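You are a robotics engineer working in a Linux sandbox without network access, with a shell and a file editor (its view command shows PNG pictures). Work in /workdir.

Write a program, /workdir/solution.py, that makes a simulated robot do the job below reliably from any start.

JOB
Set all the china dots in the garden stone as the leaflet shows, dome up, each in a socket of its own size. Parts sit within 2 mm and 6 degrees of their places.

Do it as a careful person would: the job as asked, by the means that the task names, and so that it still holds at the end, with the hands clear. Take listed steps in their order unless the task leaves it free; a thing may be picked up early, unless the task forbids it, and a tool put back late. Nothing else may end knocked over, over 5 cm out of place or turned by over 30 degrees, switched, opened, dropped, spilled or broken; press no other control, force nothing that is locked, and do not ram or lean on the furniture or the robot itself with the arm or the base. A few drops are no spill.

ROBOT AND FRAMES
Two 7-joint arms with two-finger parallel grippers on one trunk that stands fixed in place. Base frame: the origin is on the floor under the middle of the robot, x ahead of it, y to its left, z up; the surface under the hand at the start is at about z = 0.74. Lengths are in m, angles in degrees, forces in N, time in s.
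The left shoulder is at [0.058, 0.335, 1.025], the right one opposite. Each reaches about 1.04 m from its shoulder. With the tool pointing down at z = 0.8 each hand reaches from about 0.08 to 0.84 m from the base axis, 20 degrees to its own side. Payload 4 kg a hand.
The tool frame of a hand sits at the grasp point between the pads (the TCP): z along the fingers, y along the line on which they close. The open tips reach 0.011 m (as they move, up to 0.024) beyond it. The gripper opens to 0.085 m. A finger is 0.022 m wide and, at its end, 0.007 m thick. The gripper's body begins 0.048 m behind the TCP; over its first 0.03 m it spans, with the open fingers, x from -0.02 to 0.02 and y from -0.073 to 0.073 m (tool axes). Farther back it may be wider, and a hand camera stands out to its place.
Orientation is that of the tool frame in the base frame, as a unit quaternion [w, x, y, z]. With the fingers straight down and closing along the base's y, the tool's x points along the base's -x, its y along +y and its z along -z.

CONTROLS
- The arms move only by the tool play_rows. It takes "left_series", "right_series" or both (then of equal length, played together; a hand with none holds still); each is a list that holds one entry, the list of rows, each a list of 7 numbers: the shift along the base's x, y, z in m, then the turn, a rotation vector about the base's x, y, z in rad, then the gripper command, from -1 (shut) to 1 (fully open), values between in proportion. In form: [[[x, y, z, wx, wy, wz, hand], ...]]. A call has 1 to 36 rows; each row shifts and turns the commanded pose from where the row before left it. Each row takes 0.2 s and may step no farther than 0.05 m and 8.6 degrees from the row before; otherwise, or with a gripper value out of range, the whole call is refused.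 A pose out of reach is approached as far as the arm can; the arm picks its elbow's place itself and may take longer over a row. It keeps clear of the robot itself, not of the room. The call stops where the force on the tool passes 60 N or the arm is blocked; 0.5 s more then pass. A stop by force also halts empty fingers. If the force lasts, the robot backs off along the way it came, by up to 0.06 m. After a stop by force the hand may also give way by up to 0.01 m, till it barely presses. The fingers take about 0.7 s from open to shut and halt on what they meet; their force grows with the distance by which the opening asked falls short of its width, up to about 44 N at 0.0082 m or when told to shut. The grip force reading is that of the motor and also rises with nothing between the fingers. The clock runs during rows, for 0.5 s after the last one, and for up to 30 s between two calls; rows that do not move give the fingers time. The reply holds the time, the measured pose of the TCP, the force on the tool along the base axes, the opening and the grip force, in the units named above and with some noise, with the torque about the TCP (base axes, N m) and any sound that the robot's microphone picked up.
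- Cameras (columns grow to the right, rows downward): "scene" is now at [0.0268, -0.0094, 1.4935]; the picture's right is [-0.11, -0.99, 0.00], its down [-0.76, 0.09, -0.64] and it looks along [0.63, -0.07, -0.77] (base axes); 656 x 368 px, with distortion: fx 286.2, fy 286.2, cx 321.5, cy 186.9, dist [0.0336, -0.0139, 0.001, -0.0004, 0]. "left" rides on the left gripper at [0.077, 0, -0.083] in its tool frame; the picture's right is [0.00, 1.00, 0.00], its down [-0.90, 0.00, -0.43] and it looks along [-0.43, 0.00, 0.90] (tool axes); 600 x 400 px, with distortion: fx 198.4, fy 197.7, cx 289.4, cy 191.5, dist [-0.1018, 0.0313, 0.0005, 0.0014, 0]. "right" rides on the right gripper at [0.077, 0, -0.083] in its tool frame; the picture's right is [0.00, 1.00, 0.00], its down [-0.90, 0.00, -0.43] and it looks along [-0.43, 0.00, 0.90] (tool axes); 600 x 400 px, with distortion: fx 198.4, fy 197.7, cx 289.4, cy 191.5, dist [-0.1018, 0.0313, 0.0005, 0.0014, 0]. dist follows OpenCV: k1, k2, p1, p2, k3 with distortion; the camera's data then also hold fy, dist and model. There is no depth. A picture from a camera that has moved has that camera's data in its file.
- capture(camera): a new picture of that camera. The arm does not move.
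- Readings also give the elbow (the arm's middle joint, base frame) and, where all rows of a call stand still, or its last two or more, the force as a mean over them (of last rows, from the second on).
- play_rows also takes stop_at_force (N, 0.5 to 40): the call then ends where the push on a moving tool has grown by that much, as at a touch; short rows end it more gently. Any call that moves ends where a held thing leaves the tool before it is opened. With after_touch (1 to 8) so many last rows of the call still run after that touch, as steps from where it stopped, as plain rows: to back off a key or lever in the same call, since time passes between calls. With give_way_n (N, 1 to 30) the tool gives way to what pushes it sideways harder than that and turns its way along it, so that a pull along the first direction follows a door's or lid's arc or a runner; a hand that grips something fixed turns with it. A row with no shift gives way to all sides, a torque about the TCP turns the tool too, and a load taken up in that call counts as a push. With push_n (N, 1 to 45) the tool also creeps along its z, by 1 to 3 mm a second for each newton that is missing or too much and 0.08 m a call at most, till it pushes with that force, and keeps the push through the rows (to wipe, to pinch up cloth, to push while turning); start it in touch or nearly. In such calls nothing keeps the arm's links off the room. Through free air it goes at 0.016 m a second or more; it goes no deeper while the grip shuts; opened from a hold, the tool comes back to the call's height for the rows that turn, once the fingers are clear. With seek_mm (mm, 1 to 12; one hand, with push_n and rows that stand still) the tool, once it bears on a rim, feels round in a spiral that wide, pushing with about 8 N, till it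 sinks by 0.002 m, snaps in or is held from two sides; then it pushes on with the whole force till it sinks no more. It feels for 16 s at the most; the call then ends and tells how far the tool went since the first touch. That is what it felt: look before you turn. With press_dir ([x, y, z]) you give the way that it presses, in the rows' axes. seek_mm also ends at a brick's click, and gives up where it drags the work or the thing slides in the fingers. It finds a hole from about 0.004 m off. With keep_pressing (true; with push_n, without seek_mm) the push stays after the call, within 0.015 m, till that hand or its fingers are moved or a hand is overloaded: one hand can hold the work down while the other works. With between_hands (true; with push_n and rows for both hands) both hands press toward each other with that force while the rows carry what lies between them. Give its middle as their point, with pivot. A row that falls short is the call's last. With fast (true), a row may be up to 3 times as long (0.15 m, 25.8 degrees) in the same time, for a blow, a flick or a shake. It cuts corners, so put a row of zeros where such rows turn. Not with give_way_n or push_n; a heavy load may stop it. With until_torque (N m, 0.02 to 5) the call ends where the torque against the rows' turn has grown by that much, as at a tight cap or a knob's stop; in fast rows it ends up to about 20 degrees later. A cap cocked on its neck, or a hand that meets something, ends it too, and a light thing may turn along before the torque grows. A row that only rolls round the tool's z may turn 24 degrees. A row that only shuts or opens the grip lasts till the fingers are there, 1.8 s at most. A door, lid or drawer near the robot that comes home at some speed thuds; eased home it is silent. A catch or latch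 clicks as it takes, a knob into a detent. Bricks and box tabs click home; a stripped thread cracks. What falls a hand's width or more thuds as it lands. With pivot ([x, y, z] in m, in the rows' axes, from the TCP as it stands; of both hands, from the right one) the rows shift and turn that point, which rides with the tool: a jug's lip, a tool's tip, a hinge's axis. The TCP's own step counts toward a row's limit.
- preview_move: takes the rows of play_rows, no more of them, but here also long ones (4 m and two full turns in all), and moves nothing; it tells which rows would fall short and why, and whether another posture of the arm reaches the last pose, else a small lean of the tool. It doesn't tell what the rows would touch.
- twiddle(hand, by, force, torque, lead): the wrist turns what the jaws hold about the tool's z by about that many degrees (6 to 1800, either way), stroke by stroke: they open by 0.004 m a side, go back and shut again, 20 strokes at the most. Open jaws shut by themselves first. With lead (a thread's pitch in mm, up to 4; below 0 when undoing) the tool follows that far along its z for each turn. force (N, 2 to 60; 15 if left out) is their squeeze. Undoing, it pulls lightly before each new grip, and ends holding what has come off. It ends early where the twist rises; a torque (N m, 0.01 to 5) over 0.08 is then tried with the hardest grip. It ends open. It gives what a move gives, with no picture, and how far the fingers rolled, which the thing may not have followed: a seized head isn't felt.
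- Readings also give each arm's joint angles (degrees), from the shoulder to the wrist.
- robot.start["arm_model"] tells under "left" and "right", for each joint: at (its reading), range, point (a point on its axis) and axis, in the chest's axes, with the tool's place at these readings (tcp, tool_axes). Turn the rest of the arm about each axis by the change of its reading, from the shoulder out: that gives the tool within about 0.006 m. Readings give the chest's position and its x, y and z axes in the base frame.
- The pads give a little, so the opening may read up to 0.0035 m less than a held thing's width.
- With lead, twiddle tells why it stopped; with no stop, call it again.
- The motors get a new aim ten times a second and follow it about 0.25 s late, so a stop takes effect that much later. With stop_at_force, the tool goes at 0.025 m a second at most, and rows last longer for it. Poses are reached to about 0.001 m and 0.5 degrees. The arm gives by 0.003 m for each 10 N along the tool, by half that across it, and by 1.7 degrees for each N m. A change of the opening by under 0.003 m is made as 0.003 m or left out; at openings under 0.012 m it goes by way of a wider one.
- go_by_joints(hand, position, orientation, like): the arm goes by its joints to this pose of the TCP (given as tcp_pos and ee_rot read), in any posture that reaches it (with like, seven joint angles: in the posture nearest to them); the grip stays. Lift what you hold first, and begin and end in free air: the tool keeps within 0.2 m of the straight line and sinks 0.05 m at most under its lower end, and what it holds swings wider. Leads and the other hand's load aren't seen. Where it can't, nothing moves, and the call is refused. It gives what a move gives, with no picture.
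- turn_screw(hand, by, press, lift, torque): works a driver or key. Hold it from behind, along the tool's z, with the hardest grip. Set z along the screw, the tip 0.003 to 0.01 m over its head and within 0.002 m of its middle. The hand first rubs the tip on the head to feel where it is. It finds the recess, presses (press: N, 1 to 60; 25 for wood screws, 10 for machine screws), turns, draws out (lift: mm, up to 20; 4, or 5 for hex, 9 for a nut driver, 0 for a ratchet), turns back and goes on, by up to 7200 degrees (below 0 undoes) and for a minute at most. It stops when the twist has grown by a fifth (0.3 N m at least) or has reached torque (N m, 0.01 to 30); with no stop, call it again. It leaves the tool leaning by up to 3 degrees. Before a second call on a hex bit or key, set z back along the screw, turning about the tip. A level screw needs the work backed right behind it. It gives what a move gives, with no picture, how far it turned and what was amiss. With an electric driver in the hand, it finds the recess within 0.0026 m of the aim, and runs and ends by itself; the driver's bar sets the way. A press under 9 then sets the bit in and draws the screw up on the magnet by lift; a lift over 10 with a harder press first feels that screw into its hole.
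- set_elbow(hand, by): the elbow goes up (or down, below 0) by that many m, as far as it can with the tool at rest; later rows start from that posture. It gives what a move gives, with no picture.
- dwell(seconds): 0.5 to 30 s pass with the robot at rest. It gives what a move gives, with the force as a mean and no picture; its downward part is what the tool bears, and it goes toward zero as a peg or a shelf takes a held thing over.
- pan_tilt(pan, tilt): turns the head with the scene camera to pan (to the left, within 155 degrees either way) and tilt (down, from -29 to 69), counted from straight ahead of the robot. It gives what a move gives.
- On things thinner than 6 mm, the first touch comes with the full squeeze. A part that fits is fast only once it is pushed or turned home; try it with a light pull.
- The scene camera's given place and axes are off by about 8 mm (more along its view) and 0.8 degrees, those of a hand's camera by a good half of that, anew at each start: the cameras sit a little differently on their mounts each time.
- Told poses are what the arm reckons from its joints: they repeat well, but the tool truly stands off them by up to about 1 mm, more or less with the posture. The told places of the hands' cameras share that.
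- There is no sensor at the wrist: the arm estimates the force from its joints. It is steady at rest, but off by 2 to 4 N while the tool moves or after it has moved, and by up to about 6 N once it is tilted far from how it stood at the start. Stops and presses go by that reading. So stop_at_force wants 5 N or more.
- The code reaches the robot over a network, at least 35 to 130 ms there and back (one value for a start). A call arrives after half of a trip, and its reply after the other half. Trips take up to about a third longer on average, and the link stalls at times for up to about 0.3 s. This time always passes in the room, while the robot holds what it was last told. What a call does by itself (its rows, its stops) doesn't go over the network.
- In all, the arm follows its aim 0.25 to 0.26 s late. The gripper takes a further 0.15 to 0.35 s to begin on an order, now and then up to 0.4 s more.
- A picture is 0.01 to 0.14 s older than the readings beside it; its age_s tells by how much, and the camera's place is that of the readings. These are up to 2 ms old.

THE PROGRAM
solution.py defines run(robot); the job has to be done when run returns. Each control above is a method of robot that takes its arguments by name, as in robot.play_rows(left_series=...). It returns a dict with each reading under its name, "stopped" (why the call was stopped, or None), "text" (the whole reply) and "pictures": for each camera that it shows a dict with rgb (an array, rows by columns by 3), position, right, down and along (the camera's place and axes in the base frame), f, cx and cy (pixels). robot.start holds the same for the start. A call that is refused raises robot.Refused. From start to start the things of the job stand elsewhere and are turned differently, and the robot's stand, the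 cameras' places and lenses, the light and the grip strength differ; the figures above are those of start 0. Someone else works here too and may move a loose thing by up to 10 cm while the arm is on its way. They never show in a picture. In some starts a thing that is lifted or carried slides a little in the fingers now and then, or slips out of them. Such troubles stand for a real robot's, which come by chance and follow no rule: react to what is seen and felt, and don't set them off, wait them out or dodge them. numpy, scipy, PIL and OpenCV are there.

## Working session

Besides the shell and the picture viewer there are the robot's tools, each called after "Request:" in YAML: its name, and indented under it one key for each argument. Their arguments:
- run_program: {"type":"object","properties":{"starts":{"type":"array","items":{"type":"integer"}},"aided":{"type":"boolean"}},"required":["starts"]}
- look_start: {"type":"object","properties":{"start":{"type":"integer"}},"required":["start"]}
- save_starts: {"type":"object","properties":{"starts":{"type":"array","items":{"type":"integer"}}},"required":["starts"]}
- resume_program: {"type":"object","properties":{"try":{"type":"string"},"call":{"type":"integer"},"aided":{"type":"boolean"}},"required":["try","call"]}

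Start 0 reads:
clock: 0.0
left_tcp_pos: [0.4995, 0.2134, 1.0287]
left_ee_rot: [-0.002, 0.0, 1.0, -0.001]
left_contact_force: [0.0, 0.0, 0.0]
left_moment: [0.0, 0.0, 0.0]
left_opening: 0.0851
left_gripper_force: 0.0
left_joint angles: [-23.8, 36.6, -69.1, 82.1, 33.9, 84.3, 135.4]
left_elbow: [0.2809, 0.4379, 1.3662]
right_tcp_pos: [0.4744, -0.2643, 1.0689]
right_ee_rot: [-0.001, 0.0, 1.0, 0.0]
right_contact_force: [0.0, 0.0, 0.0]
right_moment: [0.0, 0.0, 0.0]
right_opening: 0.0851
right_gripper_force: 0.1
right_joint angles: [-33.6, 28.8, -68.8, 83.0, 26.7, 86.2, 145.5]
right_elbow: [0.2189, -0.4469, 1.3958]
chest position: [-0.0001, -0.0001, 1.0248]
chest axes: [[1.0, 0.0004, 0.0], [-0.0004, 1.0, 0.0], [0.0, 0.0, 1.0]]
head pan, tilt: [-6.5, 50.3]
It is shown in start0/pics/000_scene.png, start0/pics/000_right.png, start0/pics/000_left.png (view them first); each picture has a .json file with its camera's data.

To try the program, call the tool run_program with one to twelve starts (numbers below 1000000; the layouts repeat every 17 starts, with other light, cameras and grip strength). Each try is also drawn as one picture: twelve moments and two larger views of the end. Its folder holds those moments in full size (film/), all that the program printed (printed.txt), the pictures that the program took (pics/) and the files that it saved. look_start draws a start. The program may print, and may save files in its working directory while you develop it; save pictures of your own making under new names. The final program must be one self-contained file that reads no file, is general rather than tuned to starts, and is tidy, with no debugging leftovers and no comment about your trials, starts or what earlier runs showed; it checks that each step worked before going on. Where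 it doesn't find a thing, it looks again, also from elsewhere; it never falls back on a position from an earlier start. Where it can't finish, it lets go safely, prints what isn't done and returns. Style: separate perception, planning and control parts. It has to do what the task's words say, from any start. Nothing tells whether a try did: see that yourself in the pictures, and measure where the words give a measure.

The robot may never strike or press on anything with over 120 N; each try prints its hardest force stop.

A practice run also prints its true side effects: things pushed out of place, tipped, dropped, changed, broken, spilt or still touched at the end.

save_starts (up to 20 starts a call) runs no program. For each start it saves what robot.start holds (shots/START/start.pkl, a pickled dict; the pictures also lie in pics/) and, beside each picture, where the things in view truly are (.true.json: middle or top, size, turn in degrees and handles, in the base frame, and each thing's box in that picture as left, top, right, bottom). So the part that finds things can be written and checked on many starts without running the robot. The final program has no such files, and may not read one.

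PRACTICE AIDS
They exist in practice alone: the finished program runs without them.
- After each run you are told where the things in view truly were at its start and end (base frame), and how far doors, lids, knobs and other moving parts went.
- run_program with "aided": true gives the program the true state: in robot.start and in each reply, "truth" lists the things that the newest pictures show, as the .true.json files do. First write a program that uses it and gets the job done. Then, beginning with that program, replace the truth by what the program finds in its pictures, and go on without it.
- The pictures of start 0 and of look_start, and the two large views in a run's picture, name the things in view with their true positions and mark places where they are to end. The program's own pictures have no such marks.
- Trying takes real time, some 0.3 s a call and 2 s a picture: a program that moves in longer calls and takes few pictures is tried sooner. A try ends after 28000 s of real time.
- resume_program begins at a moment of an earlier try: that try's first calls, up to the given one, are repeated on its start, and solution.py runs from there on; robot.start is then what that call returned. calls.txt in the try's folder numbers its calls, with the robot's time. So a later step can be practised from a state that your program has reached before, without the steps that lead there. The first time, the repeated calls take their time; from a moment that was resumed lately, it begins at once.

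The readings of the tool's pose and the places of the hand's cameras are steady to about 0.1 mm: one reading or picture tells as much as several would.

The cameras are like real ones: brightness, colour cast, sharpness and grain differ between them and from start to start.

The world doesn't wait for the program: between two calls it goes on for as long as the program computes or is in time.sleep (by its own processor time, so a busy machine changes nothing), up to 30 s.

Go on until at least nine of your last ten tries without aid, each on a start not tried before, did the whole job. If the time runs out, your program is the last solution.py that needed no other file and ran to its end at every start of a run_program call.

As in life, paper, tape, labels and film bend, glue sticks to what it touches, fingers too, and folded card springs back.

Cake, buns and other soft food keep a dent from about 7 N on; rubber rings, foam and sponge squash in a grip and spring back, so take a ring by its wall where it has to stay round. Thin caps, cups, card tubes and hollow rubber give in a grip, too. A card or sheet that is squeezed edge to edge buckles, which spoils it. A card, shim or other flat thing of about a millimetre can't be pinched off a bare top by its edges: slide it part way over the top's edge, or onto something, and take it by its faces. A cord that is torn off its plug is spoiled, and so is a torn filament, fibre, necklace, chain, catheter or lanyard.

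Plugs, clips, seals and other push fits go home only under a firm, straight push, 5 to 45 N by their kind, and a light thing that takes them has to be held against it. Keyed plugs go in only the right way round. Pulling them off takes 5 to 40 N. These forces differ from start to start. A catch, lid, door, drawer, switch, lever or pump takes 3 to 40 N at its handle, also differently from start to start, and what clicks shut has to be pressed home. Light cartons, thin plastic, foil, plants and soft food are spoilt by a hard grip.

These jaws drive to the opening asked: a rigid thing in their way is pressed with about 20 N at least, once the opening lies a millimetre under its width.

```bash
cd /workdir; ls -laR . | head -50; cat start0/pics/*.json; nproc; python3 -c "import cv2,scipy,numpy;print(cv2.__version__,scipy.__version__,numpy.__version__)"
```

```text
.:
total 16
drwxr-xr-x  4 agent agent 4096 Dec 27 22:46 .
drwxr-xr-x 22 root  root  4096 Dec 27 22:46 ..
drwxr-xr-x  2 agent agent 4096 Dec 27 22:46 pics
drwxr-xr-x  3 agent agent 4096 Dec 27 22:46 start0

./pics:
total 8
drwxr-xr-x 2 agent agent 4096 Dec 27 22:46 .
drwxr-xr-x 4 agent agent 4096 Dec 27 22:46 ..

./start0:
total 12
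drwxr-xr-x 3 agent agent 4096 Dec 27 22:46 .
drwxr-xr-x 4 agent agent 4096 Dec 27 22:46 ..
drwxr-xr-x 2 agent agent 4096 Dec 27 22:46 pics

./start0/pics:
total 988
drwxr-xr-x 2 agent agent   4096 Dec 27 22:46 .
drwxr-xr-x 3 agent agent   4096 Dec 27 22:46 ..
-rw-r--r-- 1 agent agent    274 Jan  1  1970 000_left.json
-rw-r--r-- 1 agent agent 333219 Jan  1  1970 000_left.png
-rw-r--r-- 1 agent agent    266 Jan  1  1970 000_right.json
-rw-r--r-- 1 agent agent 310893 Jan  1  1970 000_right.png
-rw-r--r-- 1 agent agent    278 Jan  1  1970 000_scene.json
-rw-r--r-- 1 agent agent 340440 Jan  1  1970 000_scene.png
{"position": [0.423, 0.2132, 1.1116], "right": [-0.0018, 1.0, -0.0026], "down": [0.9037, 0.0027, 0.4282], "along": [0.4282, -0.0015, -0.9037], "f": 198.4, "cx": 289.4, "cy": 191.5, "fy": 197.7, "dist": [-0.1018, 0.0313, 0.0005, 0.0014, 0], "model": "radial", "age_s": 0.055}{"position": [0.3978, -0.2636, 1.1522], "right": [0.0001, 1.0, 0.0], "down": [0.903, -0.0001, 0.4296], "along": [0.4296, 0.0, -0.903], "f": 198.4, "cx": 289.4, "cy": 191.5, "fy": 197.7, "dist": [-0.1018, 0.0313, 0.0005, 0.0014, 0], "model": "radial", "age_s": 0.037}{"position": [0.0268, -0.0094, 1.4935], "right": [-0.1128, -0.9936, 0.0], "down": [-0.7644, 0.0868, -0.6389], "along": [0.6348, -0.0721, -0.7693], "f": 286.2, "cx": 321.5, "cy": 186.9, "fy": 286.2, "dist": [0.0336, -0.0139, 0.001, -0.0004, 0], "model": "radial", "age_s": 0.042}2
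4.12.0 1.16.1 2.3.5
```

View /workdir/start0/pics/000_scene.png

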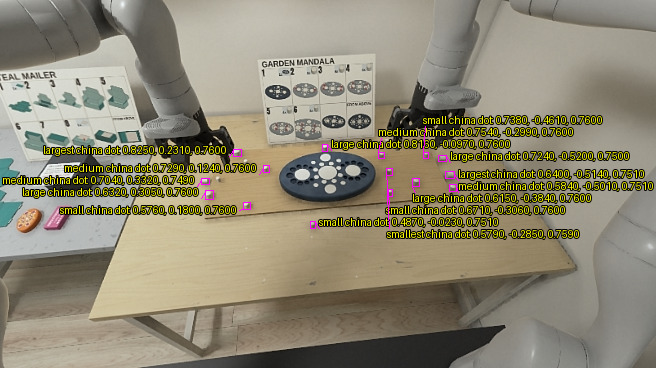

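View /workdir/start0/pics/000_right.png

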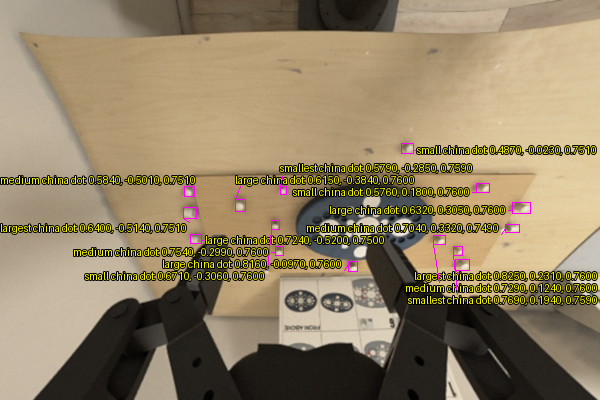

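View /workdir/start0/pics/000_left.png

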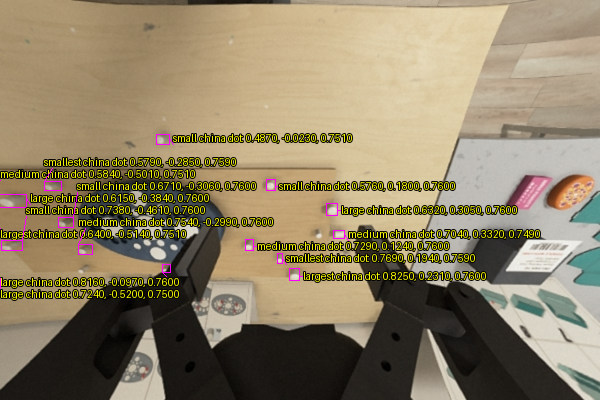

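Request:
save_starts:
  starts: [0,1,2,3,4,5,6,7,8,9,10,11,12,13,14,15,16]

```text
shots/0: start.pkl, pics/000_scene.true.json, pics/000_right.true.json, pics/000_left.true.json
shots/1: start.pkl, pics/000_scene.true.json, pics/000_right.true.json, pics/000_left.true.json
shots/2: start.pkl, pics/000_scene.true.json, pics/000_right.true.json, pics/000_left.true.json
shots/3: start.pkl, pics/000_scene.true.json, pics/000_right.true.json, pics/000_left.true.json
shots/4: start.pkl, pics/000_scene.true.json, pics/000_right.true.json, pics/000_left.true.json
shots/5: start.pkl, pics/000_scene.true.json, pics/000_right.true.json, pics/000_left.true.json
shots/6: start.pkl, pics/000_scene.true.json, pics/000_right.true.json, pics/000_left.true.json
shots/7: start.pkl, pics/000_scene.true.json, pics/000_right.true.json, pics/000_left.true.json
shots/8: start.pkl, pics/000_scene.true.json, pics/000_right.true.json, pics/000_left.true.json
shots/9: start.pkl, pics/000_scene.true.json, pics/000_right.true.json, pics/000_left.true.json
shots/10: start.pkl, pics/000_scene.true.json, pics/000_right.true.json, pics/000_left.true.json
shots/11: start.pkl, pics/000_scene.true.json, pics/000_right.true.json, pics/000_left.true.json
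shots/12: start.pkl, pics/000_scene.true.json, pics/000_right.true.json, pics/000_left.true.json
shots/13: start.pkl, pics/000_scene.true.json, pics/000_right.true.json, pics/000_left.true.json
shots/14: start.pkl, pics/000_scene.true.json, pics/000_right.true.json, pics/000_left.true.json
shots/15: start.pkl, pics/000_scene.true.json, pics/000_right.true.json, pics/000_left.true.json
shots/16: start.pkl, pics/000_scene.true.json, pics/000_right.true.json, pics/000_left.true.json
```

Request:
look_start:
  start: 1

```text
clock: 0.0
left_tcp_pos: [0.4212, 0.1849, 1.0682]
left_ee_rot: [0.0, 0.0, 1.0, 0.001]
left_contact_force: [0.0, 0.0, 0.0]
left_moment: [0.0, 0.0, 0.0]
left_opening: 0.0851
left_gripper_force: 0.0
left_joint angles: [-1.5, 13.3, -29.7, 89.1, 6.7, 79.4, 151.2]
left_elbow: [0.1532, 0.339, 1.4351]
right_tcp_pos: [0.5225, -0.1475, 1.0038]
right_ee_rot: [0.0, -0.001, 1.0, -0.001]
right_contact_force: [0.0, 0.0, 0.0]
right_moment: [0.0, 0.0, 0.0]
right_opening: 0.0851
right_gripper_force: 0.2
right_joint angles: [0.6, 32.0, -35.7, 77.2, 18.6, 76.7, 143.7]
right_elbow: [0.28, -0.3339, 1.3842]
chest position: [0.0002, -0.0, 1.0248]
chest axes: [[1.0, 0.0004, 0.0], [-0.0004, 1.0, 0.0], [0.0, 0.0, 1.0]]
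head pan, tilt: [-2.2, 52.3]
pictures: runs/002_start1/pics/000_scene.png, runs/002_start1/pics/000_right.png, runs/002_start1/pics/000_left.png
```

```bash
cd /workdir; ls shots/0 shots/0/pics; cat shots/0/pics/000_scene.true.json; python3 -c "
import pickle
d=pickle.load(open('shots/0/start.pkl','rb'))
for k,v in d.items():
    if k=='pictures':
        for c,p in v.items(): print(c,{a:(b if a!='rgb' else b.shape) for a,b in p.items()})
    else: print(k,repr(v))
"
```

```text
shots/0:
pics
start.pkl

shots/0/pics:
000_left.json
000_left.png
000_left.true.json
000_right.json
000_right.png
000_right.true.json
000_scene.json
000_scene.png
000_scene.true.json
{"time_s": 0.0, "things": [{"name": "largest china dot", "centre": [0.825, 0.231, 0.76], "size": [0.024, 0.024, 0.023], "yaw": 19.0, "tilt": 0, "foot_top_z": [0.749, 0.772], "box": [233, 149, 241, 156]}, {"name": "largest china dot", "centre": [0.64, -0.514, 0.751], "size": [0.024, 0.024, 0.023], "yaw": 5.0, "tilt": 93, "foot_top_z": [0.735, 0.768], "box": [445, 171, 454, 178]}, {"name": "large china dot", "centre": [0.632, 0.305, 0.76], "size": [0.021, 0.021, 0.022], "yaw": -92.0, "tilt": 0, "foot_top_z": [0.749, 0.771], "box": [205, 190, 213, 199]}, {"name": "large china dot", "centre": [0.816, -0.097, 0.76], "size": [0.021, 0.021, 0.022], "yaw": 9.0, "tilt": 0, "foot_top_z": [0.749, 0.771], "box": [322, 144, 327, 151]}, {"name": "large china dot", "centre": [0.724, -0.52, 0.75], "size": [0.021, 0.021, 0.022], "yaw": -7.0, "tilt": 93, "foot_top_z": [0.736, 0.764], "box": [438, 155, 446, 161]}, {"name": "large china dot", "centre": [0.615, -0.384, 0.76], "size": [0.021, 0.021, 0.022], "yaw": -91.0, "tilt": 0, "foot_top_z": [0.749, 0.771], "box": [412, 178, 419, 186]}, {"name": "medium china dot", "centre": [0.754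, -0.299, 0.76], "size": [0.018, 0.018, 0.022], "yaw": -101.0, "tilt": 0, "foot_top_z": [0.749, 0.771], "box": [378, 152, 384, 158]}, {"name": "medium china dot", "centre": [0.584, -0.501, 0.751], "size": [0.018, 0.018, 0.022], "yaw": 76.0, "tilt": 0, "foot_top_z": [0.74, 0.762], "box": [449, 184, 456, 191]}, {"name": "medium china dot", "centre": [0.729, 0.124, 0.76], "size": [0.018, 0.018, 0.022], "yaw": -90.0, "tilt": 0, "foot_top_z": [0.749, 0.771], "box": [263, 165, 269, 172]}, {"name": "medium china dot", "centre": [0.704, 0.332, 0.749], "size": [0.018, 0.018, 0.022], "yaw": -176.0, "tilt": 90, "foot_top_z": [0.736, 0.761], "box": [201, 178, 209, 184]}, {"name": "small china dot", "centre": [0.738, -0.461, 0.76], "size": [0.015, 0.015, 0.021], "yaw": -113.0, "tilt": 0, "foot_top_z": [0.749, 0.77], "box": [423, 152, 428, 158]}, {"name": "small china dot", "centre": [0.671, -0.306, 0.76], "size": [0.015, 0.015, 0.021], "yaw": -90.0, "tilt": 0, "foot_top_z": [0.749, 0.77], "box": [386, 168, 392, 175]}, {"name": "small china dot", "centre": [0.576, 0.18, 0.76], "size": [0.015, 0.015, 0.021], "yaw": -104.0, "tilt": 0, "foot_top_z": [0.749, 0.77], "box": [243, 202, 250, 209]}, {"name": "small china dot", "centre": [0.487, -0.023, 0.751], "size": [0.015, 0.015, 0.021], "yaw": 161.0, "tilt": 0, "foot_top_z": [0.74, 0.761], "box": [310, 221, 315, 228]}, {"name": "smallest china dot", "centre": [0.579, -0.285, 0.759], "size": [0.013, 0.013, 0.021], "yaw": 30.0, "tilt": 0, "foot_top_z": [0.749, 0.77], "box": [387, 189, 392, 196]}, {"name": "smallest china dot", "centre": [0.769, 0.194, 0.759], "size": [0.013, 0.013, 0.021], "yaw": -136.0, "tilt": 0, "foot_top_z": [0.749, 0.77]}]}stopped None
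text 'clock: 0.0\nleft_tcp_pos: [0.4995, 0.2134, 1.0287]\nleft_ee_rot: [-0.002, 0.0, 1.0, -0.001]\nleft_contact_force: [0.0, 0.0, 0.0]\nleft_moment: [0.0, 0.0, 0.0]\nleft_opening: 0.0851\nleft_gripper_force: 0.0\nleft_joint angles: [-23.8, 36.6, -69.1, 82.1, 33.9, 84.3, 135.4]\nleft_elbow: [0.2809, 0.4379, 1.3662]\nright_tcp_pos: [0.4744, -0.2643, 1.0689]\nright_ee_rot: [-0.001, 0.0, 1.0, 0.0]\nright_contact_force: [0.0, 0.0, 0.0]\nright_moment: [0.0, 0.0, 0.0]\nright_opening: 0.0851\nright_gripper_force: 0.1\nright_joint angles: [-33.6, 28.8, -68.8, 83.0, 26.7, 86.2, 145.5]\nright_elbow: [0.2189, -0.4469, 1.3958]\nchest position: [-0.0001, -0.0001, 1.0248]\nchest axes: [[1.0, 0.0004, 0.0], [-0.0004, 1.0, 0.0], [0.0, 0.0, 1.0]]\nhead pan, tilt: [-6.5, 50.3]'
clock 0.0
left_tcp_pos [0.4995, 0.2134, 1.0287]
left_ee_rot [-0.002, 0.0, 1.0, -0.001]
left_contact_force [0.0, 0.0, 0.0]
left_moment [0.0, 0.0, 0.0]
left_opening 0.0851
left_gripper_force 0.0
left_joint angles [-23.8, 36.6, -69.1, 82.1, 33.9, 84.3, 135.4]
left_elbow [0.2809, 0.4379, 1.3662]
right_tcp_pos [0.4744, -0.2643, 1.0689]
right_ee_rot [-0.001, 0.0, 1.0, 0.0]
right_contact_force [0.0, 0.0, 0.0]
right_moment [0.0, 0.0, 0.0]
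right_opening 0.0851
right_gripper_force 0.1
right_joint angles [-33.6, 28.8, -68.8, 83.0, 26.7, 86.2, 145.5]
right_elbow [0.2189, -0.4469, 1.3958]
chest position [-0.0001, -0.0001, 1.0248]
chest axes [[1.0, 0.0004, 0.0], [-0.0004, 1.0, 0.0], [0.0, 0.0, 1.0]]
head pan, tilt [-6.5, 50.3]
scene {'position': array([ 0.0268, -0.0094,  1.4935]), 'right': array([-0.1128, -0.9936,  0.    ]), 'down': array([-0.7644,  0.0868, -0.6389]), 'along': array([ 0.6348, -0.0721, -0.7693]), 'f': 286.2, 'cx': 321.5, 'cy': 186.9, 'fy': 286.2, 'dist': array([ 0.0336, -0.0139,  0.001 , -0.0004,  0.    ]), 'model': 'radial', 'age_s': 0.042, 'rgb': (368, 656, 3)}
right {'position': array([ 0.3978, -0.2636,  1.1522]), 'right': array([1.e-04, 1.e+00, 0.e+00]), 'down': array([ 9.030e-01, -1.000e-04,  4.296e-01]), 'along': array([ 0.4296,  0.    , -0.903 ]), 'f': 198.4, 'cx': 289.4, 'cy': 191.5, 'fy': 197.7, 'dist': array([-0.1018,  0.0313,  0.0005,  0.0014,  0.    ]), 'model': 'radial', 'age_s': 0.037, 'rgb': (400, 600, 3)}
left {'position': array([0.423 , 0.2132, 1.1116]), 'right': array([-0.0018,  1.    , -0.0026]), 'down': array([0.9037, 0.0027, 0.4282]), 'along': array([ 0.4282, -0.0015, -0.9037]), 'f': 198.4, 'cx': 289.4, 'cy': 191.5, 'fy': 197.7, 'dist': array([-0.1018,  0.0313,  0.0005,  0.0014,  0.    ]), 'model': 'radial', 'age_s': 0.055, 'rgb': (400, 600, 3)}
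arm_model {'left': {'at': [-23.78, 36.63, -69.1, 82.05, 33.85, 84.3, 135.36], 'range': [[-175.0, 175.0], [-126.0, 126.0], [-175.0, 175.0], [2.0, 145.0], [-175.0, 175.0], [-117.0, 117.0], [-175.0, 175.0]], 'point': [[0.06, 0.33, -0.1284], [0.0578, 0.3349, 0.0], [0.1701, 0.3914, 0.1688], [0.2816, 0.438, 0.3412], [0.4257, 0.2882, 0.3239], [0.5005, 0.214, 0.3134], [0.4999, 0.2135, 0.1459]], 'axis': [[0.0, 0.0, -1.0], [-0.4031, 0.9151, 0.0], [0.546, 0.2405, 0.8025], [0.5423, 0.6287, -0.5574], [0.7079, -0.6992, -0.0999], [0.7024, 0.7118, -0.0038], [-0.0031, -0.0023, -1.0]], 'slides': [False, False, False, False, False, False, False], 'tcp': [0.4995, 0.2132, 0.0039], 'tool_axes': [[-1.0, -0.0003, 0.0031], [-0.0003, 1.0, -0.0023], [-0.0031, -0.0023, -1.0]]}, 'right': {'at': [-33.59, 28.77, -68.78, 83.04, 26.66, 86.23, 145.49], 'range': [[-175.0, 175.0], [-126.0, 126.0], [-175.0, 175.0], [2.0, 145.0], [-175.0, 175.0], [-117.0, 117.0], [-175.0, 175.0]], 'point': [[0.06, -0.33, -0.1284], [0.057, -0.3345, 0.0], [0.1378, -0.3958, 0.1844], [0.2191, -0.447, 0.3717], [0.3876, -0.3246, 0.3606], [0.4747, -0.2647, 0.3536], [0.4743, -0.2645, 0.1861]], 'axis': [[0.0, 0.0, 1.0], [0.5533, 0.833, 0.0], [-0.4009, 0.2663, -0.8766], [-0.4804, 0.7536, 0.4487], [-0.8229, -0.5643, 0.0667], [-0.5655, 0.8248, 0.0011], [0.0014, -0.0003, 1.0]], 'slides': [False, False, False, False, False, False, False], 'tcp': [0.4741, -0.2644, 0.0441], 'tool_axes': [[-1.0, 0.0013, 0.0014], [0.0013, 1.0, 0.0003], [-0.0014, 0.0003, -1.0]]}}
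```

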